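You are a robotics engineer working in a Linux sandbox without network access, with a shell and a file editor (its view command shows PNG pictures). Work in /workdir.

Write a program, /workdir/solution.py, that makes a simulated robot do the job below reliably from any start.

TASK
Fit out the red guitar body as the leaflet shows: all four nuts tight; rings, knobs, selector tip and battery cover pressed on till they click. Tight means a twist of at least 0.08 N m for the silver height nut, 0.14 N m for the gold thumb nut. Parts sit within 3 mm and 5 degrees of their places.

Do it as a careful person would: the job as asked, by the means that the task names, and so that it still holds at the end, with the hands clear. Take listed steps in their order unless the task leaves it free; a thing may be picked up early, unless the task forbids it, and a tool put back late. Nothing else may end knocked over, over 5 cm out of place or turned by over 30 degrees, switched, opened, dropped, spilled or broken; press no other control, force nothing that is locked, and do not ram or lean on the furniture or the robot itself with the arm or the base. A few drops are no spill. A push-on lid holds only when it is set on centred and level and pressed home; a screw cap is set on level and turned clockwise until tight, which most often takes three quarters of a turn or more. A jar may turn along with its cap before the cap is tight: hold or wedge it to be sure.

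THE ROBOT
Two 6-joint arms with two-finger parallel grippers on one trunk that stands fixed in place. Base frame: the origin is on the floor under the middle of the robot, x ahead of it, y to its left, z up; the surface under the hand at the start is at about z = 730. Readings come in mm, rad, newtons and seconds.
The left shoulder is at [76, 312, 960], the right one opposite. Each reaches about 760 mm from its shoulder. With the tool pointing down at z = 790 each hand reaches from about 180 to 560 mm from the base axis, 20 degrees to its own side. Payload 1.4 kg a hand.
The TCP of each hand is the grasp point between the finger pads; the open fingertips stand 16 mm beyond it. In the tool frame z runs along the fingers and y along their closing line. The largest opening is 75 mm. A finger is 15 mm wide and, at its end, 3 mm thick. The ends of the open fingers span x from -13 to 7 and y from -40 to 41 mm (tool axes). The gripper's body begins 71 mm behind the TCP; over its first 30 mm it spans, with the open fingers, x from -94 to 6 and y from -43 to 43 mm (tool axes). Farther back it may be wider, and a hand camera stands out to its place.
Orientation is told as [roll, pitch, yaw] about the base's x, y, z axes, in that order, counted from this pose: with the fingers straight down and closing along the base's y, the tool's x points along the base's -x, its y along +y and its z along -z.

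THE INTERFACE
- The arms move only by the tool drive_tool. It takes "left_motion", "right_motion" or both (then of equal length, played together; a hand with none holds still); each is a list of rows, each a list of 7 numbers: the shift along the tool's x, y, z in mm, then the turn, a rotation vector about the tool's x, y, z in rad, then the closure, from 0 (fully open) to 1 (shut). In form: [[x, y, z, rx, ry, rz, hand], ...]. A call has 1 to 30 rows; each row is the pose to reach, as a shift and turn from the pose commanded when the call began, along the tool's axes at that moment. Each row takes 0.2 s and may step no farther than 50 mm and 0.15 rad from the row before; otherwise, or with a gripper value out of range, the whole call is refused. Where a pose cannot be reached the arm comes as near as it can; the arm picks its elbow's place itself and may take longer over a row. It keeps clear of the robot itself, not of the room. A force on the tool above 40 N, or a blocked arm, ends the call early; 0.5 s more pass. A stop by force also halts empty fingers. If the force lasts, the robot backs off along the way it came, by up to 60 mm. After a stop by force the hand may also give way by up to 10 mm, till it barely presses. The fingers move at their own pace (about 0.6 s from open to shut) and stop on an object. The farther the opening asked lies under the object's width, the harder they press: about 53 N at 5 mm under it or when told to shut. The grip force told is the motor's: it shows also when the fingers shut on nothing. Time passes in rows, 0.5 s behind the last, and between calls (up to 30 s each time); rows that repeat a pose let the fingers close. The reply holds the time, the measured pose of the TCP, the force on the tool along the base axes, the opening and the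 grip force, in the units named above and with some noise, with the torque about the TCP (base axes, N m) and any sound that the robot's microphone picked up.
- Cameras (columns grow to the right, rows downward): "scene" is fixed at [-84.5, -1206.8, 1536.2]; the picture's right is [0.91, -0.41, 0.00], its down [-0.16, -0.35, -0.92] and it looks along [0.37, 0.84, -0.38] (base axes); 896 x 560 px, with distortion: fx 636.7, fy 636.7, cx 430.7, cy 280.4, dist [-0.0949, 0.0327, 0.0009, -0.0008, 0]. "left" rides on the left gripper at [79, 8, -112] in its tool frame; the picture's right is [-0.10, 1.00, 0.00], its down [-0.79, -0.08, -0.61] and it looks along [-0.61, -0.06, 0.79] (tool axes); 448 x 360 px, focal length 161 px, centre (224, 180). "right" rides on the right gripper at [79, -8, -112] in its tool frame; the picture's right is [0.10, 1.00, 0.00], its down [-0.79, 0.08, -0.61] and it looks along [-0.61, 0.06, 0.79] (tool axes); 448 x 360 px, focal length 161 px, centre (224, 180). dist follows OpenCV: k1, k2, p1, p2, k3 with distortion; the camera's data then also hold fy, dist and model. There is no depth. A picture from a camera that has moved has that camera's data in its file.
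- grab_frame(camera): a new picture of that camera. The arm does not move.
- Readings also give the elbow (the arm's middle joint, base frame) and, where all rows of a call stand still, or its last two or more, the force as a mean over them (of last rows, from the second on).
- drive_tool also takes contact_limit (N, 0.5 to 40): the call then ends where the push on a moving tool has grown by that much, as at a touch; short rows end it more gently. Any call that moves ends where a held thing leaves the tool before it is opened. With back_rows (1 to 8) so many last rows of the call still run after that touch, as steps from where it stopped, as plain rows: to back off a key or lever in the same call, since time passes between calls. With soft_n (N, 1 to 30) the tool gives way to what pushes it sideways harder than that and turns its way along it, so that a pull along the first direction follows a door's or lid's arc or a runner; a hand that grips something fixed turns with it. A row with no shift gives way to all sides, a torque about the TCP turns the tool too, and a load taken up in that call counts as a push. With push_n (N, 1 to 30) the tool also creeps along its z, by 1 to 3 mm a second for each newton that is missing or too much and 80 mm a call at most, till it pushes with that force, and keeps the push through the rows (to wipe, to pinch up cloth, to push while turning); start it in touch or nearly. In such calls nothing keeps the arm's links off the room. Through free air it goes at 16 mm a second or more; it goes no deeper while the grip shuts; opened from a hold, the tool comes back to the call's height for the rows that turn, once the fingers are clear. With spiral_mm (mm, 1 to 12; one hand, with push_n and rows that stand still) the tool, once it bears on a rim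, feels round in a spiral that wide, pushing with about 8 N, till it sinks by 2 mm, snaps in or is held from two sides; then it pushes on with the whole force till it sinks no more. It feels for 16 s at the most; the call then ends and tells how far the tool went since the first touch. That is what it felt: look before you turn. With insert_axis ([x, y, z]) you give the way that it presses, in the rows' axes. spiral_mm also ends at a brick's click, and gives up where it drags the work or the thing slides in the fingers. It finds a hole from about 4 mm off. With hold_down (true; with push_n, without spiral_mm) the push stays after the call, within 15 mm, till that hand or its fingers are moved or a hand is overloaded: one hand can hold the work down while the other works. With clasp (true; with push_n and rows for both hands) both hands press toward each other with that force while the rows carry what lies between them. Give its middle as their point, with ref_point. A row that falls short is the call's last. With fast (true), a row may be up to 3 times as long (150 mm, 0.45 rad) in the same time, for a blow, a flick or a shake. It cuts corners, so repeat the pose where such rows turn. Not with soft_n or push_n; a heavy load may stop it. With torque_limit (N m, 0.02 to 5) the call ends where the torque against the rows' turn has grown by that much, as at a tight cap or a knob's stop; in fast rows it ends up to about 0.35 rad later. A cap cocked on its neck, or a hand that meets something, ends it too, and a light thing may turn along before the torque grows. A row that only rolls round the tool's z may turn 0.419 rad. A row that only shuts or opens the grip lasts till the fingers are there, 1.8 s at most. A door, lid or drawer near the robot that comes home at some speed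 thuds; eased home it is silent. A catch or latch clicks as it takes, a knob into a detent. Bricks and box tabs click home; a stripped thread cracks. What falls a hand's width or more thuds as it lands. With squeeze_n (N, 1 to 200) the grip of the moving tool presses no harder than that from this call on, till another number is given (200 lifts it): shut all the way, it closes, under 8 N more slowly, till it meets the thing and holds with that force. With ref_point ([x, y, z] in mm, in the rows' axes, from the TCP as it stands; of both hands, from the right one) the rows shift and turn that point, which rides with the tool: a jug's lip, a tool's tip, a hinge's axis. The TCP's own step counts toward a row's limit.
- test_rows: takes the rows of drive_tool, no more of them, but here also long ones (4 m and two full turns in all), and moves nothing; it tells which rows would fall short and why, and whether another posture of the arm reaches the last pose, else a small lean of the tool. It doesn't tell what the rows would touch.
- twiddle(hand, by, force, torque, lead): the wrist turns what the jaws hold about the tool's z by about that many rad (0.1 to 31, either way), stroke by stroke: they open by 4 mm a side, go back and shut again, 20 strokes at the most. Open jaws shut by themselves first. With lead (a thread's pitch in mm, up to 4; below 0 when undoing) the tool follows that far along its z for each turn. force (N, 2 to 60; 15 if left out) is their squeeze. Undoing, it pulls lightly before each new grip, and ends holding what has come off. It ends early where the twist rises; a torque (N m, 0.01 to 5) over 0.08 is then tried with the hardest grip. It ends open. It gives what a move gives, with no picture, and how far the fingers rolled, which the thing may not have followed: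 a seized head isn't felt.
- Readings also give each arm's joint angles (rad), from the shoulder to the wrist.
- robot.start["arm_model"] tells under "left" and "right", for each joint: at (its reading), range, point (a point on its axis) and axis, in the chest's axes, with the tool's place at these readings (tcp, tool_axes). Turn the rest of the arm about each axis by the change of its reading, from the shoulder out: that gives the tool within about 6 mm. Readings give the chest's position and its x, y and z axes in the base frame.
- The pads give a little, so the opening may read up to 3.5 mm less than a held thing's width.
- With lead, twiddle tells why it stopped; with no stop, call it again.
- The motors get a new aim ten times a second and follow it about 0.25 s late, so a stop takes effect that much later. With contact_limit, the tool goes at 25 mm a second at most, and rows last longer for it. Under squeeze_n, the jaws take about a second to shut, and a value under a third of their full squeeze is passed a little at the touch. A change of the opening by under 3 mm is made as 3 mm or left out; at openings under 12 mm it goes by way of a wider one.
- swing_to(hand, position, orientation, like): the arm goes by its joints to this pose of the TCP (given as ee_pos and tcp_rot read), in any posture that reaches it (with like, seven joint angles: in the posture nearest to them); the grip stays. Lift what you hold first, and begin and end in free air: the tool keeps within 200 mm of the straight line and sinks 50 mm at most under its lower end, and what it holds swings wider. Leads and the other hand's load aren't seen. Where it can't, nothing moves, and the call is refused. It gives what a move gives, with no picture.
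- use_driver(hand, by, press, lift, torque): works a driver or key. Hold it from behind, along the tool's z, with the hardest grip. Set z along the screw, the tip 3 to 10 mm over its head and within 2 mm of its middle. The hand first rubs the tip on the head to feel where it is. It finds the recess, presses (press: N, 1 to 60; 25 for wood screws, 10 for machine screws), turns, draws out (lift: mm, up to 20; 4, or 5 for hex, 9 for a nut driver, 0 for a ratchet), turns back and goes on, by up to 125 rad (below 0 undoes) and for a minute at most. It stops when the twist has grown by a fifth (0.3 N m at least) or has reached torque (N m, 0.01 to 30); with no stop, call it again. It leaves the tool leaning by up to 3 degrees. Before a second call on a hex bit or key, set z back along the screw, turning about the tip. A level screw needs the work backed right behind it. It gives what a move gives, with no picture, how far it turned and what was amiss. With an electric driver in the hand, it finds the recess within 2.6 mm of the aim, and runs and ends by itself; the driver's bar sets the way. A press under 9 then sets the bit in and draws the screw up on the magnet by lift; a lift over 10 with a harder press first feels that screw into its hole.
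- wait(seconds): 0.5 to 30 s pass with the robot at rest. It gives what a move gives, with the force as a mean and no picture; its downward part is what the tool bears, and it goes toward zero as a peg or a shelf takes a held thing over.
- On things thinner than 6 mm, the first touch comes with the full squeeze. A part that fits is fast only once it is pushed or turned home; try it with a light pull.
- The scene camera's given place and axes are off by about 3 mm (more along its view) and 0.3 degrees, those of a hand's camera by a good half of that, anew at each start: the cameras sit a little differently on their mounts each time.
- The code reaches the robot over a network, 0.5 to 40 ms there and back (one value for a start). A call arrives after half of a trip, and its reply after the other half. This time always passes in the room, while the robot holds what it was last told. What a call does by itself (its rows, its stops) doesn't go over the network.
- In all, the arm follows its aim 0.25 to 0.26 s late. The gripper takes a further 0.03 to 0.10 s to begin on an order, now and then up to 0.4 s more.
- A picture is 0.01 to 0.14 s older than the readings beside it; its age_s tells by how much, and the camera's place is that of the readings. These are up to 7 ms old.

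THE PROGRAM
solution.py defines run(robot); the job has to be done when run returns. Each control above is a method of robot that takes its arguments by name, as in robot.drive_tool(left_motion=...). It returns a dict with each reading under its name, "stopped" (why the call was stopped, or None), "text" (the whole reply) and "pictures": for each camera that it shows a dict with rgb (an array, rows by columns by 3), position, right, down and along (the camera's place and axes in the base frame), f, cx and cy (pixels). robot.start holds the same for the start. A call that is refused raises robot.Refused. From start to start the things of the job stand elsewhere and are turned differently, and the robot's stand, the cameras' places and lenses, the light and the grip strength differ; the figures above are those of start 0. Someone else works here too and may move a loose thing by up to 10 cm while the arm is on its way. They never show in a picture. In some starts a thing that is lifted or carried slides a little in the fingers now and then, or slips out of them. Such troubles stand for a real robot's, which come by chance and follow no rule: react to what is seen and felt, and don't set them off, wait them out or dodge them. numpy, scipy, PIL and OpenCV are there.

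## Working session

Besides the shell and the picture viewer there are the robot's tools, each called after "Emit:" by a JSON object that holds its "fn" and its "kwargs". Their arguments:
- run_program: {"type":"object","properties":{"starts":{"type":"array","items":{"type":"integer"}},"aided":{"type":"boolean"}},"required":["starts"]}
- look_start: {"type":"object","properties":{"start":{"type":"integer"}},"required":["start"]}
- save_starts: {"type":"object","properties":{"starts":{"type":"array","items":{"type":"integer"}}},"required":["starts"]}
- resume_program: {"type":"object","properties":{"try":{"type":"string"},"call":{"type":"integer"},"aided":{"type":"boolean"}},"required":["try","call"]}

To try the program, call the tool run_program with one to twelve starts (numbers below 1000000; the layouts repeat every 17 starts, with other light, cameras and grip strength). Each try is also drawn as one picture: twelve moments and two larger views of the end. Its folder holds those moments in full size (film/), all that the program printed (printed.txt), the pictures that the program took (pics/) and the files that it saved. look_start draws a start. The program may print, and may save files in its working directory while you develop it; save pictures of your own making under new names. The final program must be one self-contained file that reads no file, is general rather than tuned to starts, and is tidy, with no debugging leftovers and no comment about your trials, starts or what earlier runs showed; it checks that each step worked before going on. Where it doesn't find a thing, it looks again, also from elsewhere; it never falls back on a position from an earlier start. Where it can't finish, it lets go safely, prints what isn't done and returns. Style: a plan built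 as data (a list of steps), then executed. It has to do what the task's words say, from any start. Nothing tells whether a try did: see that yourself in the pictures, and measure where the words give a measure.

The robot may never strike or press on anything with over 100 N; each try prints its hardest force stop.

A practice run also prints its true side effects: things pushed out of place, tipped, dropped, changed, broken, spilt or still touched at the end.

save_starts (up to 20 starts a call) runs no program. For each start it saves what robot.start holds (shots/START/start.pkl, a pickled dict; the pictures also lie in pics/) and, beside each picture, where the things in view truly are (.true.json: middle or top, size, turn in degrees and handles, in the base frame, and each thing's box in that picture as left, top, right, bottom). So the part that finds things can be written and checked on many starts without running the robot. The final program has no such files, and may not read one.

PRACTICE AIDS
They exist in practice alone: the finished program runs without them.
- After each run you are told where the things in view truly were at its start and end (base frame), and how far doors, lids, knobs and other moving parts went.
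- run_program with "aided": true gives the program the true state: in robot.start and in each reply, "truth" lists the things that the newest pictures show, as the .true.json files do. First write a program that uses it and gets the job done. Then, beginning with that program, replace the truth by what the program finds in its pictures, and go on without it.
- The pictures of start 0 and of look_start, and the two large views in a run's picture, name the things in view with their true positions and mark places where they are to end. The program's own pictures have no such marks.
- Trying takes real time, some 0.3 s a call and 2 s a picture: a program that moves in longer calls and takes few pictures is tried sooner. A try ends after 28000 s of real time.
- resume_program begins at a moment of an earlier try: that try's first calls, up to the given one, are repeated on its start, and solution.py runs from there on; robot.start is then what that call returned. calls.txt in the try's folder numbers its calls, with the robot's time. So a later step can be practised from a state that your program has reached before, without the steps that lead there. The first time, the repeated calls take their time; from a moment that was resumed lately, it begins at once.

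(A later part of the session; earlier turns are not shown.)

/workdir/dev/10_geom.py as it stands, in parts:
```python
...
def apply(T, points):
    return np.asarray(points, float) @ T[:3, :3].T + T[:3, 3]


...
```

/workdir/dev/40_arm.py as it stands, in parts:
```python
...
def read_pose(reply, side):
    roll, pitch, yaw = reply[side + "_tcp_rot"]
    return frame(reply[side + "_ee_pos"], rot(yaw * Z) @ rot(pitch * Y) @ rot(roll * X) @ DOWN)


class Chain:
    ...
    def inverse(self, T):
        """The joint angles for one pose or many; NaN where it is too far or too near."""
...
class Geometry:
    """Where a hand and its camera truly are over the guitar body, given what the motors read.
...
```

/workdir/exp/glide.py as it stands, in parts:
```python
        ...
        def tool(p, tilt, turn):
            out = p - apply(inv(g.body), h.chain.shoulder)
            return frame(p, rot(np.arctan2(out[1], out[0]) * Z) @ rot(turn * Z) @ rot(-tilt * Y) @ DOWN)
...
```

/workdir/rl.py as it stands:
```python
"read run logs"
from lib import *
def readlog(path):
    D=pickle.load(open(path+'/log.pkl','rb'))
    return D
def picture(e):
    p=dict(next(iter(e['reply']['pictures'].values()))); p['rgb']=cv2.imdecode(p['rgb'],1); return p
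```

```bash
cd /workdir && cat net.py label.py label2.py label3.py
```

```text
"a small U-shaped net in numpy, and its training: net.py OUT steps [init] [holdout]"
import os; os.environ['OMP_NUM_THREADS']=os.environ['OPENBLAS_NUM_THREADS']='1'
import numpy as np, cv2, pickle, glob, sys, time
from scipy.linalg.blas import sgemm
cv2.setNumThreads(1)
WIDTHS=(20,32,40,40); NC=14; f4=np.float32
def shapes():
    a,b,c,d=WIDTHS
    return [(9,12,a),(9,a,a), (1,4*a,b),(9,b,b),(9,b,b), (1,4*b,c),(9,c,c),(9,c,c), (1,4*c,d),(9,d,d), (1,d,c),(1,c,b),(9,b,b),(1,b,a),(9,a,a),(1,a,NC+1)]
def init(rng):
    P=[]
    for i,(k,m,n) in enumerate(shapes()):
        g=.35 if (k==9 and i>0) or i in(10,11,13,15) else 1
        P+=[(rng.standard_normal((k,m,n))*g*(2/(k*m))**.5).astype(f4),np.zeros(n,f4)]
    P[-1][0]=3; return P
def s2d(x):
    N,H,W,C=x.shape; return x.reshape(N,H//2,2,W//2,2,C).transpose(0,1,3,2,4,5).reshape(N,H//2,W//2,4*C)
def d2s(x):
    N,H,W,C=x.shape; return x.reshape(N,H,W,2,2,C//4).transpose(0,1,3,2,4,5).reshape(N,2*H,2*W,C//4)
def pad(x):
    N,H,W,C=x.shape; o=np.zeros((N,H+2,W+2,C),f4); o[:,1:-1,1:-1]=x; return o
class Tape:
    def __init__(s,P): s.P,s.G,s.i=P,[None]*len(P),0
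    def conv(s,x,relu=True):
        i=s.i; s.i+=2; W,b=s.P[i:i+2]; N,H,Wd,C=x.shape; n=W.shape[2]
        if len(W)==1:
            xf=x.reshape(-1,C); y=(xf@W[0]).reshape(N,H,Wd,n); y+=b
        else:
            xf=pad(x).reshape(-1,C); o=np.zeros((len(xf),n),f4); m=Wd+3; M=len(xf)-2*m; offs=[r*(Wd+2)+c for r in range(3) for c in range(3)]
            for k,off in enumerate(offs): sgemm(1.,W[k].T,xf[off:off+M].T,1.,o[m:m+M].T,overwrite_c=1)
            y=o.reshape(N,H+2,Wd+2,n)[:,1:-1,1:-1]+b
        if relu: np.maximum(y,0,out=y)
        def back(g):
            if relu: g=g*(y>0)
            gf=g.reshape(-1,n); s.G[i+1]=np.ones(len(gf),f4)@gf
            if len(W)==1: s.G[i]=(xf.T@gf)[None]; return (gf@W[0].T).reshape(x.shape)
            gp=pad(g).reshape(-1,n)[m:m+M]; s.G[i]=np.stack([xf[off:off+M].T@gp for off in offs])
            if i==0: return None
            dx=np.zeros_like(xf)
            for k,off in enumerate(offs): sgemm(1.,W[k].T,gp.T,1.,dx[off:off+M].T,trans_a=1,overwrite_c=1)
            return dx.reshape(N,H+2,Wd+2,C)[:,1:-1,1:-1]
        return y,back
    def run(s,x):
        backs=[]; skips=[]; sg={}
        def res(x):
            y,b=s.conv(x); backs.append(lambda g:g+b(g)); return x+y
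        for level,n in enumerate((1,2,2,1)):
            x,b=s.conv(s2d(x)); backs.append((lambda g,b=b,level=level:d2s(b(g))+sg[level-1]) if level else b)
            for _ in range(n): x=res(x)
            skips.append(x)
        for level,n in ((2,0),(1,1),(0,1)):
            y,b=s.conv(x,False); N,H,W,C=y.shape
            x=(skips[level].reshape(N,H,2,W,2,C)+y[:,:,None,:,None]).reshape(N,2*H,2*W,C)
            def up(g,b=b,level=level,sh=(N,H,2,W,2,C)):
                sg[level]=g; g=g.reshape(sh); return b(g[:,:,0,:,0]+g[:,:,0,:,1]+g[:,:,1,:,0]+g[:,:,1,:,1])
            backs.append(up)
            for _ in range(n): x=res(x)
        y,b=s.conv(x,False); backs.append(b); s.backs=backs; return y
    def backward(s,g):
        for b in s.backs[::-1]: g=b(g)
        return s.G
def prep(rgb): return np.sqrt(rgb.astype(f4)/255)*4-2.4
def predict(P,rgb):
    y=Tape(P).run(prep(cv2.copyMakeBorder(rgb,0,-rgb.shape[0]%16,0,0,cv2.BORDER_REPLICATE))[None])[0,:rgb.shape[0]//2]
    e=np.exp(y[...,:NC]-y[...,:NC].max(-1,keepdims=True)); return e/e.sum(-1,keepdims=True),y[...,NC]
def load(files):
    D=[]
    for f in files:
        for s in pickle.load(open(f,'rb')): D.append(dict(png=cv2.imencode('.jpg',cv2.imdecode(s['png'],1),[cv2.IMWRITE_JPEG_QUALITY,97,cv2.IMWRITE_JPEG_SAMPLING_FACTOR,cv2.IMWRITE_JPEG_SAMPLING_FACTOR_444])[1],lab=s['lab'],spots=s['spots'],hard=[],w=s.get('weight',1.)))
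    return D
S=80
def crops(rng,s,n):
    im=cv2.imdecode(s['png'],1); lab=cv2.imdecode(s['lab'],1); out=[]
    for _ in range(n):
        u=rng.random()
        c=s['hard'][rng.integers(len(s['hard']))]+rng.normal(0,8,2) if u<.2 and len(s['hard']) else s['spots'][rng.integers(len(s['spots']))]+rng.normal(0,14,2) if u<.8 and len(s['spots']) else rng.random(2)*[448,360]
        a=rng.uniform(0,2*np.pi) if rng.random()<.5 else rng.normal(0,.3); k=np.exp(rng.uniform(-.35,.3)); A=k*np.array([[np.cos(a),-np.sin(a)],[np.sin(a),np.cos(a)]])@(np.eye(2)+rng.normal(0,.05,(2,2)))*[rng.choice([-1,1]),1]
        t=c-A@np.array([(S-1)/2]*2)
        x=cv2.warpAffine(im,np.c_[A,t],(S,S),flags=cv2.INTER_CUBIC|cv2.WARP_INVERSE_MAP,borderMode=cv2.BORDER_REPLICATE).astype(f4)/255
        y=cv2.warpAffine(lab,np.c_[2*A,t+A@[.5,.5]],(S//2,S//2),flags=cv2.INTER_NEAREST|cv2.WARP_INVERSE_MAP,borderValue=(255,0,0))
        if rng.random()<.4: x=cv2.GaussianBlur(x,(0,0),rng.uniform(.4,1.1))
        elif rng.random()<.3: x=x+rng.uniform(0,1)*(x-cv2.GaussianBlur(x,(0,0),1))
        g=x.mean(-1,keepdims=True); x=np.clip(g+(x-g)*f4(np.exp(rng.normal(0,.12))),0,1)**f4(np.exp(rng.normal(0,.12)))*np.exp(rng.normal(0,.17)+rng.normal(0,.05,3)).astype(f4)
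        x=x+rng.standard_normal(x.shape,f4)*f4(rng.uniform(0,.015))
        out.append((prep(np.clip(x,0,1)*255),y))
    return out
def score(P,D,mine=False):
    I=np.zeros(NC); U=np.zeros(NC)
    for s in D:
        p,h=predict(P,cv2.imdecode(s['png'],1)); lab=cv2.imdecode(s['lab'],1)[::2,::2,0]; c=p.argmax(-1); ok=lab<255
        I+=np.bincount(lab[ok&(c==lab)],minlength=NC); U+=np.bincount(lab[ok],minlength=NC)+np.bincount(c[ok&(c!=lab)],minlength=NC)
        if mine: s['hard']=np.argwhere(cv2.erode((ok&(c!=lab)).astype(np.uint8),np.ones((2,2))))[:,::-1]*2.
    return (I/np.maximum(U,1)).round(2)
if __name__=='__main__':
    out,steps=sys.argv[1],int(sys.argv[2]); rng=np.random.default_rng(); files=sorted(glob.glob('data/set_*'))
    P=pickle.load(open(sys.argv[3],'rb')) if len(sys.argv)>3 and sys.argv[3]!='-' else init(rng); held=sys.argv[4].split(',') if len(sys.argv)>4 else []
    V=load([f for f in files if any(h in f for h in held)]); D=load([f for f in files if not any(h in f for h in held)]); w=np.array([s['w'] for s in D]); w/=w.sum()
    M=[0*p for p in P]; Q=[0*p for p in P]; t0=time.time(); run=0; pool=[]; peak=float(os.environ.get('LR',2.5e-3))
    for it in range(1,steps+1):
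        if len(pool)<200:
            for i in rng.choice(len(D),40,p=w): pool+=crops(rng,D[i],6)
            pool=[pool[i] for i in rng.permutation(len(pool))]
        B,pool=pool[:16],pool[16:]; x=np.stack([b[0] for b in B]); lab=np.stack([b[1] for b in B]); c=lab[...,0]; ok=c<255; fg=ok&(c>0)
        T=Tape(P); y=T.run(x); z=y[...,:NC]; e=np.exp(z-z.max(-1,keepdims=True)); p=e/(e@np.ones(NC,f4))[...,None]
        hot=np.eye(256,NC,dtype=f4)[c]; wt=(ok+fg*.5).astype(f4)/c.size; g=np.empty_like(y); g[...,:NC]=(p-hot)*wt[...,None]
        d=y[...,NC]-lab[...,1]/f4(255); g[...,NC]=np.clip(d*8,-1,1)*fg*(1/c.size)
        run=.995*run+.005*float((-np.log((p*hot).sum(-1)+1e-6)*wt).sum()); G=T.backward(g)
        n=sum(float((a*a).sum()) for a in G)**.5; k=f4(min(1,.5/n)); lr=peak*min(it/500,1)*(.01+.99*.5*(1+np.cos(np.pi*it/steps)))
        for a,m,q,gr in zip(P,M,Q,G):
            gr=gr*k; m*=.9; m+=.1*gr; q*=.99; q+=.01*gr*gr; a*=f4(1-lr*.02); a-=f4(lr*(1-.99**it)**.5/(1-.9**it))*m/(np.sqrt(q)+1e-8)
        if it%5000==0 or it in(100,1000,steps):
            if it>=5000: score(P,[D[i] for i in rng.permutation(len(D))[:600]],True)
            print(it,'%.0fs loss %.4f up %.3f'%(time.time()-t0,run,np.abs(d[fg]).mean()),score(P,V[::2]) if V else '',flush=True); pickle.dump(P,open(out,'wb'))
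"true camera poses and part poses for the pictures of aided runs -> data/RUN.pkl"
from rl import *
import os
exec(open('/workdir/exp/truth.py').read())
CEN={0:(517,-8),1:(567,-58),2:(567,42),3:(517,-8),4:(567,-58),5:(517,-8),6:(517,-58),7:(567,-8),8:(567,42),9:(467,42),10:(567,-108),11:(567,-58),12:(467,-8),13:(467,42),14:(467,-58),15:(517,-8),16:(467,-108)}
def body_of(L): return frame([*CEN[L],778],rot(-np.pi/2*Z))
def pose_of(t,L,phi=0.):
    "the pose in the guitar frame, leaning toward phi"
    tilt=np.radians(t['tilt'] or 0); A=rot(tilt*np.array([-np.sin(phi),np.cos(phi),0])); yaw=np.radians(t['yaw'])
    n=np.array([-np.sin(yaw),np.cos(yaw),0]); a,b=n@A[:,0],n@A[:,1]; psi=np.arctan2(-a,b)
    R=A@rot(psi*Z)
    if R[:2,0]@[np.cos(yaw),np.sin(yaw)]<0: R=A@rot((psi+np.pi)*Z)
    return inv(body_of(L))@frame(t['centre'],R)
def things(e): return [t for t in e['reply'].get('truth') or [] if t['name'] in NAMES]
def cameras(run):
    L=int(run.split('start')[1])%17; d=readlog(run); shots=[]; pic=None
    for e in d['log']:
        if e['call']=='grab_frame': pic=e
        if e.get('tag') in ('cal','survey','part'):
            shots.append(dict(side=e['side'],q=e['q'],lag=e['lag'],width=e['width'],pic=pic['reply']['pictures'][e['side']],things=things(pic)))
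    geos={}
    for side in ('left','right'):
        g=Geometry(d['start'],side); old=d['geo'][side]; g.mount=old['mount']; g.BASE_SPREAD=np.array([.3,.3,.5,.002,.002,.002]); g.reset(body_of(L))
        mine=[s for s in shots if s['side']==side]
        if not mine: continue
        g.sightings=old['sightings'][:-1]; q,lag,seen,w=old['sightings'][-1]
        for k in range(2): g.learn(q,lag,np.eye(4),Fit(seen,w/2))
        for s in mine:
            p=dict(s['pic']); p['rgb']=cv2.imdecode(p['rgb'],1); s['picture']=p
        marks=[(s,np.eye(4)) for s in (*POCKETS.values(),BOARD_EDGE)]
        def one(s,reaches):
            T=g.tool(s['q'],s['lag']); v=View(s['picture'],T@g.mount,[(sh,T@l) for sh,l in hand_pieces(s['width'])])
            model=marks+[(NAMES[t['name']].shape,pose_of(t,L)) for t in s['things'] if (t['tilt'] or 0)<2]
            r=fit([v],model,np.eye(4),g.doubt(s['q'],s['lag']),reaches); return v,r,T
        for s in [s for s in mine if s not in mine[:0]][6:26:2]:
            v,r,T=one(s,(6,4,3,2))
            if r.score>.5 and r.amount>60: g.learn(s['q'],s['lag'],v.pose,r)
        for s in mine:
            v,r,T=one(s,(5,3,2)); ok=r.score>.4
            s['camera']=inv(r.pose)@v.pose if ok else v.pose; s['tool']=s['camera']@inv(g.mount); s['score']=r.score; s['miss']=np.linalg.norm(twist_to(v.pose,s['camera'])[:3]); del s['picture']
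    print(run,len(shots),'score %.2f low %d miss %.1f max %.1f'%(np.mean([s['score'] for s in shots]),sum(s['score']<.4 for s in shots),np.mean([s['miss'] for s in shots]),np.max([s['miss'] for s in shots])),flush=True)
    pickle.dump(dict(L=L,shots=shots),open('data/'+run.split('/')[-1]+'.pkl','wb'))
if __name__=='__main__':
    os.makedirs('data',exist_ok=True)
    for run in sys.argv[1:]: cameras(run)
"full poses of all parts in the labelled pictures -> data/poses.pkl"
from label import *
def load_all(): return {f:pickle.load(open(f,'rb')) for f in sorted(glob.glob('/workdir/data/0*.pkl'))}
def view_of(s):
    p=dict(s['pic']); p['rgb']=cv2.imdecode(p['rgb'],1)
    v=View(p,s['camera'],[(sh,s['tool']@l) for sh,l in hand_pieces(s['width'])]); v.tool=s['tool']; return v
def key(L,t): return (L,t['name'],*np.round(t['centre']).astype(int).tolist(),int(t['yaw']),int(t['tilt'] or 0))
def canon(keys,k):
    for o in keys:
        if o[:2]==k[:2] and np.abs(np.subtract(o[2:5],k[2:5])).max()<=2 and abs(o[6]-k[6])<4: return o
    return k
if __name__=='__main__':
    groups={}
    for f,d in load_all().items():
        for s in d['shots']:
            for t in s['things']:
                k=canon(groups,key(d['L'],t)); groups.setdefault(k,(t,[]))[1].append(s)
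    poses={}; ims=[]
    for k,(t,ss) in sorted(groups.items()):
        L=k[0]; kind=NAMES[k[1]]; P=pose_of(t,L)
        if k[6]>=3 and k[6]<178:
            ss=sorted([s for s in ss if s['score']>.45],key=lambda s:np.linalg.norm(s['camera'][:3,3]-P[:3,3]))[:14]; vs=[view_of(s) for s in ss]; vs=[v for v in vs if v.shows(P[None,:3,3],15)[0]][:5]
            if not vs: poses[k]=None; continue
            rs=[fit(vs,kind.shape,pose_of(t,L,phi),spread(.7,.08),(3,2)) for phi in np.arange(24)*np.pi/12]
            r=max(rs,key=lambda r:r.score); P=r.pose
            other=max([o.score for o in rs if o.pose[:2,2]@P[:2,2]<0],default=0)
            if k[6]>20:
              for v in vs[:2]:
                im=draw(v,kind.shape,P,s=4); u=(v.project(P[:3,3]+P[:3,2]*kind.top)[0]+.5)*4; cv2.circle(im,tuple(u.astype(int).tolist()),4,(255,0,255),-1)
                c=cut(im,v,P[:3,3],(max(kind.radius,kind.top)+8)*161/v.project(P[:3,3])[1],4,150); cv2.putText(c,'%d T%d %.2f/%.2f'%(L,k[6],r.score,other),(2,12),0,.42,(0,255,255),1); ims.append(c)
        poses[k]=P
    pickle.dump(poses,open('data/poses.pkl','wb')); montage(ims,10,'tmp/a.png'); print(len(poses),len(ims),[k for k,v in poses.items() if v is None])
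"per-pixel labels -> data/set_RUN.pkl"
from label2 import *
ORDER=[TAILPIECE,HEIGHT_NUT,BRIDGE,THUMB_NUT,SILVER_PICKUP,BLACK_PICKUP,RING,BATTERY,SELECTOR,PLATE,COVER,TIP,KNOB]
COUNT={k:2 if k in (HEIGHT_NUT,THUMB_NUT,RING,KNOB) else 1 for k in ORDER}
SLAB=Shape().prism(BOARD,-48,-36,weight=0)
def cast(v,shape,T,box=None):
    "depth and local point of the first hit for the pixels of a box"
    uv,d=v.project(apply(T,shape.corners()))
    if box is None:
        if d.max()<15: return None
        lo=np.clip(np.floor(uv.min(0)),0,v.size).astype(int); hi=np.clip(np.ceil(uv.max(0))+1,0,v.size).astype(int)
        if (hi<=lo).any() or d.min()<2: return None
        box=(slice(lo[1],hi[1]),slice(lo[0],hi[0]))
    yy,xx=np.mgrid[box]; B=inv(T); r=v.rays(np.stack([xx,yy],-1))@B[:3,:3].T; e=apply(B,v.eye); best=np.full(xx.shape,np.inf)
    for s in shape.solids:
        a=s.planes[:,:3]@e+s.planes[:,3]; b=r@s.planes[:,:3].T; t=-a/np.where(abs(b)<1e-9,1e-9,b)
        en=np.where(b<0,t,0).max(-1); le=np.where(b>=0,t,1e9).min(-1); best=np.where((le>en)&(en>5),np.minimum(best,en),best)
    return box,best,e+r*np.where(np.isfinite(best),best,0)[...,None]
def render(v,parts,unsure):
    cls=np.zeros(v.size[::-1],np.uint8); up=cls.copy(); depth=np.full(cls.shape,np.inf)
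    for kind,T in parts:
        c=cast(v,kind.shape,T)
        if c is None: continue
        box,d,p=c
        for sh,S in [*v.screens[:2],(BODY,np.eye(4)),(SLAB,np.eye(4))]:
            d=np.where(cast(v,sh,S,box)[1]<d-(0 if sh in FINGERS.values() else 4),np.inf,d)
        m=d<depth[box]; depth[box][m]=d[m]; cls[box][m]=ORDER.index(kind)+1
        cls[box][m&(cast(v,*v.screens[2],box)[1]<d)]=255
        z=abs(p[...,2])/kind.top if kind.two_sided else (p[...,2]-kind.bottom)/(kind.top-kind.bottom)
        up[box][m]=(np.clip(z,0,1)*255)[m]
    for kind,T in unsure:
        uv,d=v.project(apply(T,kind.corners))
        if d.min()>15:
            m=cv2.dilate(cv2.fillConvexPoly(np.zeros_like(cls),cv2.convexHull(uv.astype(np.int32)),1),np.ones((7,7),np.uint8))>0; cls[m&(cls==0)]=255
    return cls,up
if __name__=='__main__':
    poses=pickle.load(open('data/poses.pkl','rb'))
    for k in poses:
        if k[0]==7 and 'knob' in k[1] and k[6]>80: poses[k]=poses[k]@frame(R=rot(np.pi*X))
    for f in sys.argv[1:]:
        d=pickle.load(open(f,'rb')); L=d['L']; out=[]; mine=[k for k in poses if k[0]==L]
        ever={canon(poses,key(L,t)) for s in d['shots'] for t in s['things']}
        for s in d['shots']:
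            if s['score']<.42: continue
            v=view_of(s); now={canon(poses,key(L,t)) for t in s['things']}; parts=[]; unsure=[]
            for name,kind in NAMES.items():
                a=[k for k in now if k[1]==name]; b=[k for k in mine if k[1]==name]; c=[k for k in ever if k[1]==name]
                sure=a if len(a)>=COUNT[kind] else b if len(b)<=COUNT[kind] else a
                parts+=[(kind,poses[k]) for k in sure]
                if len(sure)<COUNT[kind]: unsure+=[(kind,poses[k]) for k in b if k not in sure]
            cls,up=render(v,parts,unsure)
            uv=[v.project(T[:3,3])[0] for kind,T in parts if v.shows(T[None,:3,3],-3)[0]]
            out.append(dict(png=s['pic']['rgb'],lab=cv2.imencode('.png',np.dstack([cls,up,up*0]))[1],spots=np.array(uv).reshape(-1,2),parts=[(k.name,T) for k,T in parts],camera=s['camera'],tool=s['tool'],width=s['width'],f=s['pic']['f'],cx=s['pic']['cx'],cy=s['pic']['cy']))
        pickle.dump(out,open(f.replace('data/','data/set_'),'wb')); print(f,len(out),end='; ',flush=True)
```

```bash
cd /workdir && cat truthlist.py lib.py tools.py exp/survey.py tmp/t2.py; ls runs | tr '\n' ' ' | cut -c1-1500; ls data | tr '\n' ' '
```

```text
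import json,glob,sys
from collections import defaultdict
by=defaultdict(list)
keys=set()
for i in range(17):
    seen={}
    for c in ['scene','left','right']:
        for t in json.load(open(f'shots/{i}/pics/000_{c}.true.json'))['things']:
            seen[(t['name'],tuple(t.get('centre',t.get('top'))))]=t
            keys|=set(t)
    for (n,c),t in seen.items(): by[n].append((i,t))
print(keys)
for n,l in by.items():
    print(n, l[0][1]['size'])
    print('   ', ' | '.join('%d:(%d,%d,%d) y%d%s'%(i,*t['centre'],t['yaw'],(' T%d'%t['tilt']) if t['tilt'] else '') for i,t in l))
import build,pickle,inspect,time,glob,sys
exec(compile(build.source(),'<lib>','exec'))
from tools import montage
from scipy.spatial import cKDTree
np.set_printoptions(suppress=True,precision=2,linewidth=200)
def campose(pic): return frame(pic['position'],rot(rotvec(np.c_[pic['right'],pic['down'],pic['along']])))
def defaults(f): return {k:v.default for k,v in inspect.signature(f).parameters.items() if isinstance(v.default,float)}
def aspieces(p): return [(p,np.eye(4))] if isinstance(p,Shape) else p
def refine(make,params,groups,its=4,sd=2.,reach=2,verbose=True,fixed=()):
    "groups: dicts views,pose,cov,prior,screens,arg"
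    P=dict(params); keys=[k for k in P if k not in fixed]
    for it in range(its):
        A=np.eye(len(keys))/sd**2; b=np.array([(params[k]-P[k]) for k in keys])/sd**2; sc=[]; cache={}
        for g in groups:
            arg=g.get('arg',())
            if arg not in cache:
                base=aspieces(make(*arg,**P)); pts=lambda pc:np.vstack([apply(T,s.edges[:,:3]) for s,T in pc]); p0=pts(base); D=[]
                for k in keys:
                    p1=pts(aspieces(make(*arg,**{**P,k:P[k]+.01}))); d=(p1[cKDTree(p1).query(p0)[1]]-p0)/.01; d[np.linalg.norm(d,axis=1)>6]=0; D.append(d)
                cache[arg]=(base,cKDTree(p0),np.stack(D,-1))
            base,tree,D=cache[arg]
            r=fit(g['views'],base,g['pose'],g['cov'],(3,2),g['prior'],g.get('screens',())); g['pose']=r.pose; g['score']=r.score; sc.append(r.score)
            ev=[e for e in (edge_evidence(v,base,r.pose,reach,g.get('screens',())) for v in g['views']) if e is not None]
            if not ev or r.score<g.get('least',.15): continue
            pt,sl,w,off,st=(np.concatenate(x) for x in zip(*ev))
            J=np.einsum('ni,nik->nk',sl[:,:3]@r.pose[:3,:3],D[tree.query(apply(inv(r.pose),pt))[1]])
            m=st*np.exp(-.5*(off/(.5*reach))**2); sh=m/(m.sum(1,keepdims=True)+.1); W=w*sh.sum(1); y=w*(sh*off).sum(1)
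            S=np.linalg.inv(g['cov']); App=sl.T@(sl*W[:,None])+S; Apk=sl.T@(J*W[:,None]); bp=sl.T@y+S@twist_to(r.pose,g['prior'])
            K=np.linalg.solve(App,Apk); A+=J.T@(J*W[:,None])-Apk.T@K; b+=J.T@y-K.T@bp
        d=np.linalg.solve(A,b)
        for k,x in zip(keys,d): P[k]+=float(x)
    if verbose: print('score %.3f'%np.mean(sc),', '.join('%s=%.1f'%(k,P[k]) for k in keys),'| last step %.2f'%np.abs(d).max())
    return P
def draw(view,pieces,T,im=None,s=3,col=(0,255,0),screens=()):
    if im is None: im=cv2.resize(view.rgb[...,::-1],None,fx=s,fy=s,interpolation=cv2.INTER_CUBIC)
    for sh,L in aspieces(pieces):
        e=sh.seen_from(apply(inv(T@L),view.eye)); p=apply(T@L,e[:,:3]); p=p[view.shows(p,2,screens)]
        for u in (view.project(p)[0]+.5)*s-.5: cv2.circle(im,(int(u[0]*16),int(u[1]*16)),10,col,-1,cv2.LINE_AA,4)
    return im
def cut(im,view,p,r,s=3,out=None):
    u=(view.project(np.array(p,float))[0]+.5)*s
    o=cv2.getRectSubPix(im,(int(2*r*s),)*2,(float(u[0]),float(u[1])))[::-1,::-1].copy()
    return cv2.resize(o,(out,out),interpolation=cv2.INTER_AREA) if out else o
import cv2, numpy as np, json, pickle, glob
def montage(files, cols, out, scale=1.0, crop=None):
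    ims=[]
    for f in files:
        im=cv2.imread(f) if isinstance(f,str) else f
        if crop: im=im[crop[1]:crop[3],crop[0]:crop[2]]
        if scale!=1: im=cv2.resize(im,None,fx=scale,fy=scale,interpolation=cv2.INTER_CUBIC if scale>1 else cv2.INTER_AREA)
        ims.append(im)
    h=max(i.shape[0] for i in ims); w=max(i.shape[1] for i in ims)
    rows=(len(ims)+cols-1)//cols
    M=np.zeros((rows*h,cols*w,3),np.uint8)
    for k,i in enumerate(ims):
        r,c=divmod(k,cols); M[r*h:r*h+i.shape[0],c*w:c*w+i.shape[1]]=i
    cv2.imwrite(out,M)
def proj(pic,X):
    X=np.atleast_2d(X)-pic['position']; z=X@pic['along']
    return np.stack([pic['cx']+pic['f']*(X@pic['right'])/z,pic['cy']+pic['f']*(X@pic['down'])/z],-1)
def crop(rgb,uv,r,scale,flip=True):
    M=np.array([[scale,0,(r-uv[0])*scale],[0,scale,(r-uv[1])*scale]],float)
    o=cv2.warpAffine(np.ascontiguousarray(rgb[...,::-1]),M,(int(2*r*scale),)*2,flags=cv2.INTER_CUBIC)
    return o[::-1,::-1].copy() if flip else o
def rect(pic,O,ex,ey,x0,x1,y0,y1,s,interp=cv2.INTER_CUBIC):
    "picture on the plane O+x*ex+y*ey; x right, y up"
    xs=np.arange(x0,x1,1/s); ys=np.arange(y1,y0,-1/s)
    X,Y=np.meshgrid(xs,ys); P=np.array(O)+X[...,None]*np.array(ex)+Y[...,None]*np.array(ey)
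    uv=proj(pic,P.reshape(-1,3)).reshape(*X.shape,2).astype(np.float32)-0.5
    return cv2.remap(np.ascontiguousarray(pic['rgb'][...,::-1]),uv[...,0],uv[...,1],interp)
def grid(im,x0,x1,y0,y1,s,step=20):
    for x in range(int(np.ceil(x0/step))*step,x1,step):
        u=int((x-x0)*s); cv2.line(im,(u,0),(u,8),(255,255,0),1); cv2.putText(im,str(x),(u-10,20),0,.35,(255,255,0),1)
        for y in range(int(np.ceil(y0/step))*step,y1,step): cv2.circle(im,(u,int((y1-y)*s)),1,(255,255,0),-1)
    for y in range(int(np.ceil(y0/step))*step,y1,step):
        v=int((y1-y)*s); cv2.putText(im,str(y),(2,v+4),0,.35,(255,255,0),1)
    return im
def run(robot):
    robot = Rec(robot); hands = [Hand(robot, s) for s in ('left', 'right')]; rng = np.random.default_rng()
    try:
        for hand in sorted(hands, key=lambda h: h.q[0]): hand.travel(PARKED, 0)
        for hand in hands:
            calibrate(hand); g = hand.geometry; m = -hand.chain.mirror
            print(hand.side, g.body[:3, 3], np.degrees(rotvec(g.body[:3, :3])), len(g.sightings))
            for x, y in ((0, -190), (220, -140), (400, -140), (420, 90), (240, 90)):
                T = hand.reachable_gaze(np.array([m * x, y, -36.]), 250, .1)
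                if T is not None:
                    hand.travel(T, 4); snap(hand, 'survey')
            back = inv(frame([*g.body[:2, 3], 778], g.body[:3, :3]))
            seen = {}
            for e in LOG:
                for t in (e.get('reply') or {}).get('truth') or []: seen[(t['name'], tuple(np.round(np.array(t['centre']) / 8)))] = t
            ts = [t for t in seen.values() if 'size' in t and max(t['size']) < 110 and 'plug' not in t['name'] and t['centre'][1] * hand.chain.mirror > -60]
            ts.sort(key=lambda t: -abs(t['centre'][1]))
            for t in ts:
                p = apply(back, t['centre']); p[2] = t['centre'][2] - 778
                for k in range(2):
                    for tries in range(40):
                        turn = rng.uniform(-1.5, 1.5); tilt = rng.uniform(-.1, .1) if k == 0 and tries < 15 else rng.uniform(0, .7)
                        out = p - apply(inv(g.body), hand.chain.shoulder)
                        R = rot(np.arctan2(out[1], out[0]) * Z) @ rot(turn * Z) @ rot(-tilt * Y) @ DOWN
                        T = frame(p + [*rng.uniform(-15, 15, 2), rng.uniform(45, 70) if k == 0 else rng.uniform(70, 130)], R)
                        if hand.chain.room(g.rough_joints(T)) > .08 and hand.lowest(T) > (-5 if p[0] ** 2 > 260 ** 2 else 25) and apply(T, HAND_CORNERS)[:, 1].max() < (400 if abs(p[0]) > 330 else 200): break
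                    else:
                        T = hand.reachable_gaze(p, rng.uniform(170, 230), .3, rng.uniform(-.5, .5))
                    if T is not None:
                        hand.opening = 75. if k else float(rng.uniform(25, 75))
                        hand.travel(T, 4); snap(hand, 'part')
            hand.opening = 75.
            hand.travel(PARKED)
    except Exception:
        traceback.print_exc()
    dump(robot, hands)
import sys; sys.path.insert(0,'/workdir')
from lib import *
import json
exec(open('/workdir/exp/truth.py').read())
CEN={0:(530,-12),1:(555,-58),2:(579,50),3:(517,-5),4:(564,-56),5:(519,-11),6:(513,-50),7:(559,-4),8:(565,34),9:(467,42),10:(562,-106),16:(464,-106)}
GO={TAILPIECE:(TAIL_X,0,8.5,6),HEIGHT_NUT:(BRIDGE_X,37,5.5,2),BRIDGE:(BRIDGE_X,0,14.5,6),THUMB_NUT:(TAIL_X,41,21,2),SILVER_PICKUP:(-28.5,0,-2,8),BLACK_PICKUP:(47.6,0,-2,8),RING:(47.6,0,4,2),BATTERY:(*BATTERY_AT,-9,12),SELECTOR:(*SELECTOR_AT,6,5),PLATE:(*PLATE_AT,2,5),COVER:(*BATTERY_AT,4,2),KNOB:(PLATE_AT[0]-27.6,PLATE_AT[1],14.5,1),TIP:(*SELECTOR_AT,24,1)}
for L in map(int,sys.argv[1:]):
    st=pickle.load(open(f'shots/{L}/start.pkl','rb')); rb=SimpleNamespace(start=st); hands=[Hand(rb,s) for s in ('left','right')]
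    body=frame([*CEN[L],778],rot(-np.pi/2*Z))
    for h in hands: h.geometry.reset(body)
    seen={}
    for c in ['scene','left','right']:
        for t in json.load(open(f'shots/{L}/pics/000_{c}.true.json'))['things']: seen[(t['name'],tuple(t.get('centre',t.get('top'))))]=t
    parts=[p for p in (truth_part(t,body) for t in seen.values()) if p]
    for p in parts:
        t=time.time(); gr=Ground([q for q in parts if q is not p]); G=GO[p.kind]
        m=plan_move(hands,gr,p,frame(G[:3]),G[3])
        print(L,p.kind.name,apply(body,p.place).round(),'T%d'%np.degrees(angle(p.pose[:3,2],Z)),'NONE' if m is None else '%s cost %.1f tilt %d pinch %d %s'%(m.hand.side,m.cost,np.degrees(angle(m.tool[:3,2],-Z)),p.kind.pinches.index(m.pinch),'final' if m.final else apply(body,m.target[:3,3]).round()),'%.1fs'%(time.time()-t))
002_start1 003_start9 004_start4 004_start9 005_start9 006_start9 007_start16 007_start4 007_start9 008_start7 008_start8 009_start0 009_start2 010_start1 010_start10 010_start2 010_start3 010_start5 010_start6 010_start7 010_start8 011_start16 011_start9 012_start16 012_start9 013_start16 013_start4 014_start0 014_start16 014_start4 015_start16 015_start4 015_start9 016_start9 017_start19 017_start20 017_start21 017_start25 017_start26 017_start27 017_start28 017_start29 017_start30 017_start31 017_start32 017_start33 018_start43 018_start46 018_start48 018_start49 018_start50 
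009_start0.pkl 010_start1.pkl 010_start10.pkl 010_start2.pkl 010_start3.pkl 010_start5.pkl 010_start6.pkl 010_start7.pkl 010_start8.pkl 017_start19.pkl 017_start20.pkl 017_start21.pkl 017_start25.pkl 017_start26.pkl 017_start27.pkl 017_start28.pkl 017_start29.pkl 017_start30.pkl 017_start31.pkl 017_start32.pkl 017_start33.pkl net1.pkl poses.pkl set_009_start0.pkl set_010_start1.pkl set_010_start10.pkl set_010_start2.pkl set_010_start3.pkl set_010_start5.pkl set_010_start6.pkl set_010_start7.pkl set_010_start8.pkl set_017_start19.pkl set_017_start20.pkl set_017_start21.pkl set_017_start25.pkl set_017_start26.pkl set_017_start27.pkl set_017_start28.pkl set_017_start29.pkl set_017_start30.pkl set_017_start31.pkl set_017_start32.pkl set_017_start33.pkl 
```

View /workdir/start0/pics/000_scene.png

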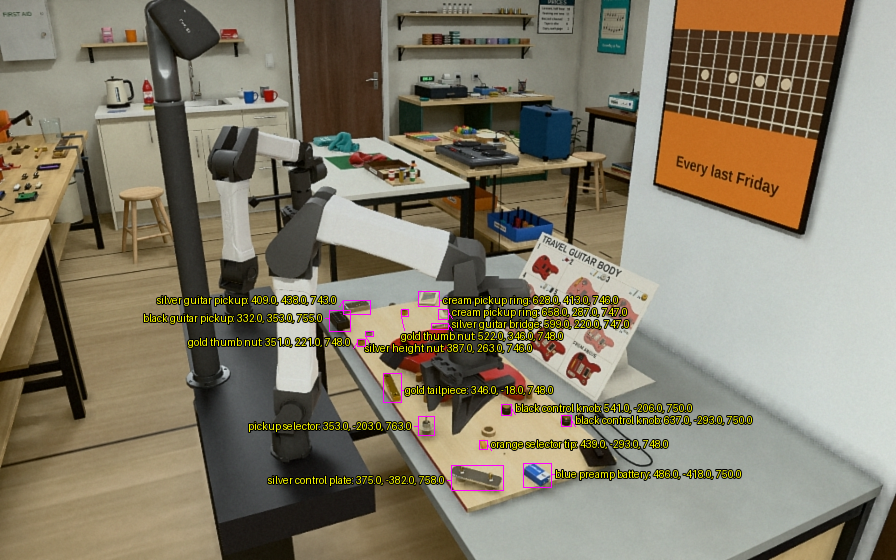

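```bash
cd /workdir && cat tmp/bias.py; grep -h "left the tool" -r runs/018*/say.txt | cut -c1-220 | head; python3 - <<'E'
from rl import *
for r in sorted(glob.glob('runs/01[4-8]*')):
    if '017' in r: continue
    try: d=readlog(r)
    except Exception as e: continue
    out=[]
    for e in d['log']:
        if 'reply' in e:
            t=e['reply'].get('text','')
            for l in t.split('\n'):
                if 'heard' in l or 'left the tool' in l: out.append('%d:%s'%(e['n'],l[:38]))
    print(r,' ; '.join(out)[:600])
E
```

```text
import sys; sys.path.insert(0,'/workdir')
from label3 import *
K={k.name:k for k in ORDER}; R={k:[] for k in K}
for f in sorted(glob.glob('data/set_017*')):
    for s in pickle.load(open(f,'rb')):
        v=None
        for name,T in s['parts']:
            d=np.linalg.norm(T[:3,3]-s['camera'][:3,3])
            if d>230 or T[2,2]<.99: continue
            if v is None: v=View(dict(rgb=cv2.imdecode(s['png'],1),f=s['f'],cx=s['cx'],cy=s['cy']),s['camera'],[(sh,s['tool']@l) for sh,l in hand_pieces(s['width'])])
            if v.shows(apply(T,K[name].corners),5).mean()<.9 or abs(v.project(T[:3,3])[0][0]-224)>110: continue
            r=fit([v],K[name].shape,T,spread(6,.01),(4,3,2),screens=[(BODY,np.eye(4))]); u=unit(T[:3,3]-v.eye); e=r.pose[:3,3]-T[:3,3]
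            r2=fit([v],K[name].shape,T,spread([5,5,.01],[.001,.001,.03]),(4,3,2),screens=[(BODY,np.eye(4))]); e2=r2.pose[:3,3]-T[:3,3]; a=unit(u*[1,1,0])
            R[name].append((e@u,np.linalg.norm(e-u*(e@u)),r.score,(u@np.linalg.inv(r.information[:3,:3]+1e-4*np.eye(3))@u)**.5,e2@a,e2@cross(Z,a)))
for k,r in R.items():
    r=np.array(r); m=np.median(r,0); sd=1.48*np.median(abs(r-m),0)
    print('%-14s n%3d depth %5.1f +-%4.1f (told %.1f) across %.1f score %.2f | on ground: along %.1f+-%.1f side %.1f+-%.1f'%(k,len(r),m[0],sd[0],m[3],m[1],m[2],m[4],sd[4],m[5],sd[5]))
  s13 sq 10 tilt 0.00 turn 180: e6 -38 Tz 0.07 d8 z22; e6 -1 Tz 0.01 d0 z22stopped (left hand): the held thing left the tool; the commanded pose is now the measured one; e6 -34 Tz 0.10 d0 z22
runs/014_start0 
runs/014_start16 
runs/014_start4 
runs/015_start16 
runs/015_start4 
runs/015_start9 
runs/016_start9 
runs/018_start43 
runs/018_start46 280:stopped in row 7 (left hand): the held ; 769:stopped in row 11 (left hand): the hel ; 784:stopped in row 11 (left hand): the hel ; 785:stopped (left hand): the held thing le ; 800:stopped in row 8 (left hand): the held ; 956:stopped in row 9 (left hand): the held ; 1001:stopped in row 2 (left hand): the held
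runs/018_start48 218:heard: thud, thud ; 219:heard: thud ; 251:heard: snap ; 428:heard: thud, thud ; 629:heard: thud, thud ; 699:heard: snap ; 815:heard: thud, thud, thud, thud
runs/018_start49 347:heard: snap ; 533:heard: snap ; 651:heard: snap ; 720:heard: snap
runs/018_start50 207:heard: thud, thud ; 392:heard: thud, thud ; 523:heard: snap ; 560:heard: snap
```

```bash
cd /workdir && sed -e 's/; the commanded pose is now the measured one//g' -e 's/stopped[^:]*: the held thing left the tool/ LEFT/g' runs/018_start46/say.txt | cut -c1-150 | awk 'NR<=22 || /thumb/ {p=1} NR>22 && !t {p=0} /thumb/ {t=1;p=1} p' | head -80
```

```text
[467.  -8.]
tailpiece t 83 call 49
  hover score 0.75
  left cost 1.6 tilt 0.01 final True miss [ 0.2 -0.7 -1.1] width 17.3 of 18
  peck 0 aim [0. 0.] landed [ 0.7  0.4 24.4] now [-0.5 -1.2 17.3]
  down: miss [0.6 0.6 2. ] [ 0.3  0.1 -0.1] F [2.1, -1.3, -0.1] lift 0.0
  let go at 9.0, true [-128.   -2.    9.] yaw -90.0 tilt 0
height nut t 121 call 70
  hover score 0.72
  hover score 0.71
  left cost 2.7 tilt 0.01 final True miss [ 0.1 -0.4 -0.2] width 18.7 of 20
  peck 0 aim [0. 0.] landed [ 0.2 -1.3 13.8] now [-0.1 -1.5 13.4]
  peck 1 aim [0.  0.5] landed [ 0.3  0.3 13.1] now [-0.2  0.9  8.5]
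  down: miss [0.7 0.5 0.4] [0.2 0.  0.1] F [-0.4, 0.0, -1.2] lift 0.0
  let go at 8.9, true [-81. -38.  11.] yaw -90.0 tilt 0
  s0 sq 5 tilt 0.00 turn 180: e6 -34 Tz 0.06 d59 z11; e6 -35 Tz 0.07 d61 z11; e6 -38 Tz 0.06 d61 z10
  s1 sq 5 tilt 0.00 turn 180: e6 -28 Tz 0.10 d60 z10; e6 -37 Tz 0.06 d60 z10; e6 -39 Tz 0.08 d61 z10
  s2 sq 5 tilt 0.00 turn 180: e6 -36 Tz 0.05 d60 z10; e6 -33 Tz 0.11 d60 z10; e6 -37 Tz 0.05 d60 z10
  s3 sq 5 tilt 0.00 turn 180: e6 -36 Tz 0.11 d59 z10; e6 -37 Tz 0.08 d60 z9; e6 -37 Tz 0.08 d60 z9
  s4 sq 5 tilt 0.00 turn 180: e6 -37 Tz 0.08 d59 z9; e6 -35 Tz 0.05 d60 z9; e6 -40 Tz 0.09 d60 z9
  s5 sq 5 tilt 0.00 turn 180: e6 -35 Tz 0.11 d59 z9; e6 -34 Tz 0.06 d60 z9; e6 -43 Tz 0.06 d60 z8
  s6 sq 5 tilt 0.00 turn 180: e6 -34 Tz 0.07 d59 z8; e6 -35 Tz 0.07 d60 z8; e6 -38 Tz 0.08 d60 z8
thumb nut t 1030 call 576
  hover score 0.65
  hover score 0.73
  hover score 0.68
  left cost 1.7 tilt 0.01 final True miss [-0.1  2.   0.8] width 18.5 of 21
  peck 0 aim [0. 0.] landed [ 0.3 -0.6  6.3] now [-0.5 -1.2  4.7]
  peck 1 aim [-0.2  0.8] landed [-0.1  0.   4.8] now [-0.4  1.2  1.1]
  down: miss [-0.3  0.6  3.3] [ 0.5 -0.   0.1] F [-2.2, 1.1, -1.2] lift 0.0
  let go at 25.6, true [-129.  -43.   28.] yaw -83.0 tilt 0
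  s0 sq 5 tilt 0.00 turn 180: e6 -35 Tz 0.04 d57 z28; e6 -36 Tz 0.05 d60 z28; e6 -36 Tz 0.11 d60 z27
  s1 sq 5 tilt 0.00 turn 180: e6 -33 Tz 0.07 d59 z27; e6 -38 Tz 0.07 d60 z27; e6 -36 Tz 0.12 d60 z27
  s2 sq 5 tilt 0.00 turn 180: e6 -33 Tz 0.09 d58 z27; e6 -34 Tz 0.07 d60 z27; e6 -39 Tz 0.09 d60 z26
  s3 sq 5 tilt 0.00 turn 180: e6 -35 Tz 0.06 d59 z26; e6 -36 Tz 0.09 d60 z26; e6 -38 Tz 0.08 d60 z26
  s4 sq 5 tilt 0.00 turn 180: e6 -33 Tz 0.07 d59 z26; e6 -35 Tz 0.06 d60 z26; e6 -33 Tz 0.08 d60 z25
  s5 sq 5 tilt 0.00 turn 180: e6 -33 Tz 0.09 d59 z25; e6 -32 Tz 0.07 d60 z25; e6 -38 Tz 0.07 d60 z25
  s6 sq 5 tilt 0.00 turn 180: e6 -35 Tz 0.09 d59 z25; e6 -35 Tz 0.09 d60 z25; e6 -37 Tz 0.08 d60 z24
  s7 sq 5 tilt 0.00 turn 180: e6 -35 Tz 0.08 d59 z24; e6 -30 Tz 0.09 d61 z24; e6 -39 Tz 0.08 d59 z24
  s8 sq 5 tilt 0.00 turn 180: e6 -37 Tz 0.09 d59 z24; e6 -38 Tz 0.10 d60 z24; e6 -41 Tz 0.09 d60 z23
  s9 sq 5 tilt 0.00 turn 180: e6 -27 Tz 0.11 d59 z23; e6 -37 Tz 0.09 d60 z23; e6 -42 Tz 0.12 d60 z23
  s10 sq 5 tilt 0.00 turn 180: e6 -26 Tz 0.10 d59 z23; e6 -40 Tz 0.10 d60 z23; e6 -40 Tz 0.05 d60 z22
  s11 sq 5 tilt 0.00 turn 180: e6 -38 Tz 0.08 d59 z22; e6 -41 Tz 0.09 d60 z22; e6 -31 Tz 0.11 d59 z22
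  s12 sq 5 tilt 0.00 turn 180: e6 -18 Tz 0.13 d13 z22; e6 -19 Tz 0.07 d1 z22; e6 -33 Tz 0.08 d0 z22
  s13 sq 10 tilt 0.00 turn 180: e6 -38 Tz 0.07 d8 z22; e6 -1 Tz 0.01 d0 z22 LEFT; e6 -34 Tz 0.10 d0 z22
  s14 sq 15 tilt 0.00 turn 180: e6 -18 Tz 0.05 d12 z22; e6 16 Tz -0.07 d0 z22; e6 -31 Tz 0.07 d0 z22
thumb nut t 1441 call 806
  hover score 0.68
  hover score 0.63
  hover score 0.69
  hover score 0.76
  left cost 1.7 tilt 0.01 final True miss [ 0.5 -0.1 -1.1] width 18.5 of 21
  peck 0 aim [0. 0.] landed [ 0.1 -2.   3.7] now [-0.1 -1.3  0.3]
  down: miss [-0.6  1.   2.9] [-0.1  0.1  0.2] F [2.7, -0.9, 0.8] lift 0.0
  let go at 25.8, true [-130.   39.   28.] yaw 127.0 tilt 0
  s0 sq 10 tilt 0.13 turn 180: e6 -32 Tz 0.09 d57 z28; e6 -28 Tz 0.08 d60 z28; e6 -38 Tz 0.09 d58 z27
  s1 sq 10 tilt 0.13 turn 180: e6 -33 Tz 0.08 d48 z27; e6 -36 Tz 0.10 d60 z27; e6 -34 Tz 0.08 d60 z27
  s2 sq 10 tilt 0.13 turn 180: e6 -37 Tz 0.04 d58 z27; e6 -36 Tz 0.10 d60 z27; e6 -36 Tz 0.08 d59 z26
  s3 sq 10 tilt 0.13 turn 180: e6 -30 Tz 0.09 d59 z26; e6 -39 Tz 0.11 d60 z26; e6 -40 Tz 0.11 d60 z26
  s4 sq 10 tilt 0.13 turn 180: e6 -35 Tz 0.06 d59 z26; e6 -39 Tz 0.10 d60 z26; e6 -39 Tz 0.09 d60 z25
  s5 sq 10 tilt 0.13 turn 180: e6 -36 Tz 0.12 d59 z25; e6 -35 Tz 0.08 d60 z25; e6 -38 Tz 0.09 d60 z25
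  s6 sq 10 tilt 0.13 turn 180: e6 -26 Tz 0.10 d59 z25; e6 -21 Tz 0.11 d60 z25; e6 -40 Tz 0.08 d59 z24
  s7 sq 10 tilt 0.13 turn 180: e6 -32 Tz 0.10 d59 z24; e6 -30 Tz 0.10 d60 z24; e6 -40 Tz 0.09 d60 z24
  s8 sq 10 tilt 0.13 turn 180: e6 -5 Tz 0.05 d8 z24; e6 -26 Tz 0.08 d0 z24; e6 -27 Tz 0.04 d0 z24
  s9 sq 20 tilt 0.13 turn 180: e6 -33 Tz 0.06 d57 z24; e6 -36 Tz 0.11 d59 z24; e6 -39 Tz 0.07 d58 z23
  s10 sq 20 tilt 0.13 turn 180: e6 -30 Tz 0.07 d48 z23; e6 -36 Tz 0.06 d59 z23; e6 -43 Tz 0.13 d60 z23
  s11 sq 20 tilt 0.13 turn 180: e6 -0 Tz -0.03 d13 z23; e6 -23 Tz 0.06 d0 z23; e6 -28 Tz 0.09 d0 z23
  s12 sq 30 tilt 0.13 turn 180: e6 -22 Tz 0.08 d64 z23; e6 -38 Tz 0.14 d59 z23; e6 -41 Tz 0.14 d60 z22
  s13 sq 30 tilt 0.13 turn 180: e6 -35 Tz 0.10 d59 z22; e6 -43 Tz 0.12 d59 z22; e6 -50 Tz 0.22 d60 z22
  s14 sq 30 tilt 0.13 turn 180: e6 -29 Tz 0.24 d14 z22; e6 -35 Tz 0.03 d22 z22; e6 -47 Tz 0.34 d0 z22
  s15 sq 40 tilt 0.13 turn 180: e6 -45 Tz 0.24 d0 z22; e6 -54 Tz 0.22 d12 z22; e6 -58 Tz 0.19 d17 z22
  s16 sq 60 tilt 0.13 turn 180: e6 -10 Tz 0.04 d0 z22; e6 -23 Tz 0.13 d0 z22; e6 -31 Tz 0.08 d0 z22
  s17 sq 60 tilt 0.13 turn 180: e6 -43 Tz 0.11 d8 z22; e6 -85 Tz 0.66 d0 z22; e6 -79 Tz 0.44 d2 z22
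```

```bash
cd /workdir && cat >> rl.py <<'E'
def geos(d):
    G={}
    for side,old in d['geo'].items():
        g=Geometry(d['start'],side); g.__dict__.update(old); G[side]=g
    return G
def pose_at(G,e,side): return G[side].tool(G[side].chain.inverse(read_pose(e['reply'],side)))
E
python3 - <<'E'
from rl import *
d=readlog('runs/018_start46'); G=geos(d); last=None
for e in d['log']:
    if e.get('tag')=='say' and last is not None and e['text'].startswith('  s') and last[0]>860: print(last[0],last[1],last[2],last[3],e['text'][:60])
    if e['call']=='drive_tool' and e['args'].get('squeeze_n',200)<100 and 'left_motion' in e['args']:
        T=pose_at(G,e,'left'); last=(e['n'],apply(T,[0,0,16]),np.degrees(np.arctan2(T[1,1],T[0,1])).round(),e['reply']['left_width'])
E
```

```text
872 [-127.08   40.71   20.78] -105.0 19.2   s2 sq 10 tilt 0.13 turn 180: e6 -37 Tz 0.04 d58 z27; e6 -3
885 [-128.11   40.59   18.93] -105.0 19.2   s3 sq 10 tilt 0.13 turn 180: e6 -30 Tz 0.09 d59 z26; e6 -3
899 [-128.21   40.98   20.47] -105.0 19.2   s4 sq 10 tilt 0.13 turn 180: e6 -35 Tz 0.06 d59 z26; e6 -3
912 [-128.2    41.13   19.34] -105.0 19.0   s5 sq 10 tilt 0.13 turn 180: e6 -36 Tz 0.12 d59 z25; e6 -3
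925 [-128.09   41.21   19.11] -105.0 19.2   s6 sq 10 tilt 0.13 turn 180: e6 -26 Tz 0.10 d59 z25; e6 -2
939 [-126.54   40.34   18.73] -105.0 19.2   s7 sq 10 tilt 0.13 turn 180: e6 -32 Tz 0.10 d59 z24; e6 -3
954 [-138.68   43.99   16.67] -105.0 16.1   s8 sq 10 tilt 0.13 turn 180: e6 -5 Tz 0.05 d8 z24; e6 -26 
970 [-125.96   40.56   20.08] -105.0 19.9   s9 sq 20 tilt 0.13 turn 180: e6 -33 Tz 0.06 d57 z24; e6 -3
984 [-127.04   40.83   19.74] -105.0 19.7   s10 sq 20 tilt 0.13 turn 180: e6 -30 Tz 0.07 d48 z23; e6 -
999 [-139.25   43.78   16.62] -104.0 14.4   s11 sq 20 tilt 0.13 turn 180: e6 -0 Tz -0.03 d13 z23; e6 -
1015 [-125.6    39.28   18.39] -105.0 19.2   s12 sq 30 tilt 0.13 turn 180: e6 -22 Tz 0.08 d64 z23; e6 -
1030 [-126.52   40.37   18.45] -105.0 19.0   s13 sq 30 tilt 0.13 turn 180: e6 -35 Tz 0.10 d59 z22; e6 -
1045 [-125.87   40.06   18.32] -105.0 19.0   s14 sq 30 tilt 0.13 turn 180: e6 -29 Tz 0.24 d14 z22; e6 -
1060 [-125.7    39.64   18.39] -105.0 19.7   s15 sq 40 tilt 0.13 turn 180: e6 -45 Tz 0.24 d0 z22; e6 -5
1075 [-140.95   46.33   17.79] -104.0 0.0   s16 sq 60 tilt 0.13 turn 180: e6 -10 Tz 0.04 d0 z22; e6 -2
1089 [-126.77   39.77   17.79] -105.0 19.7   s17 sq 60 tilt 0.13 turn 180: e6 -43 Tz 0.11 d8 z22; e6 -8
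```

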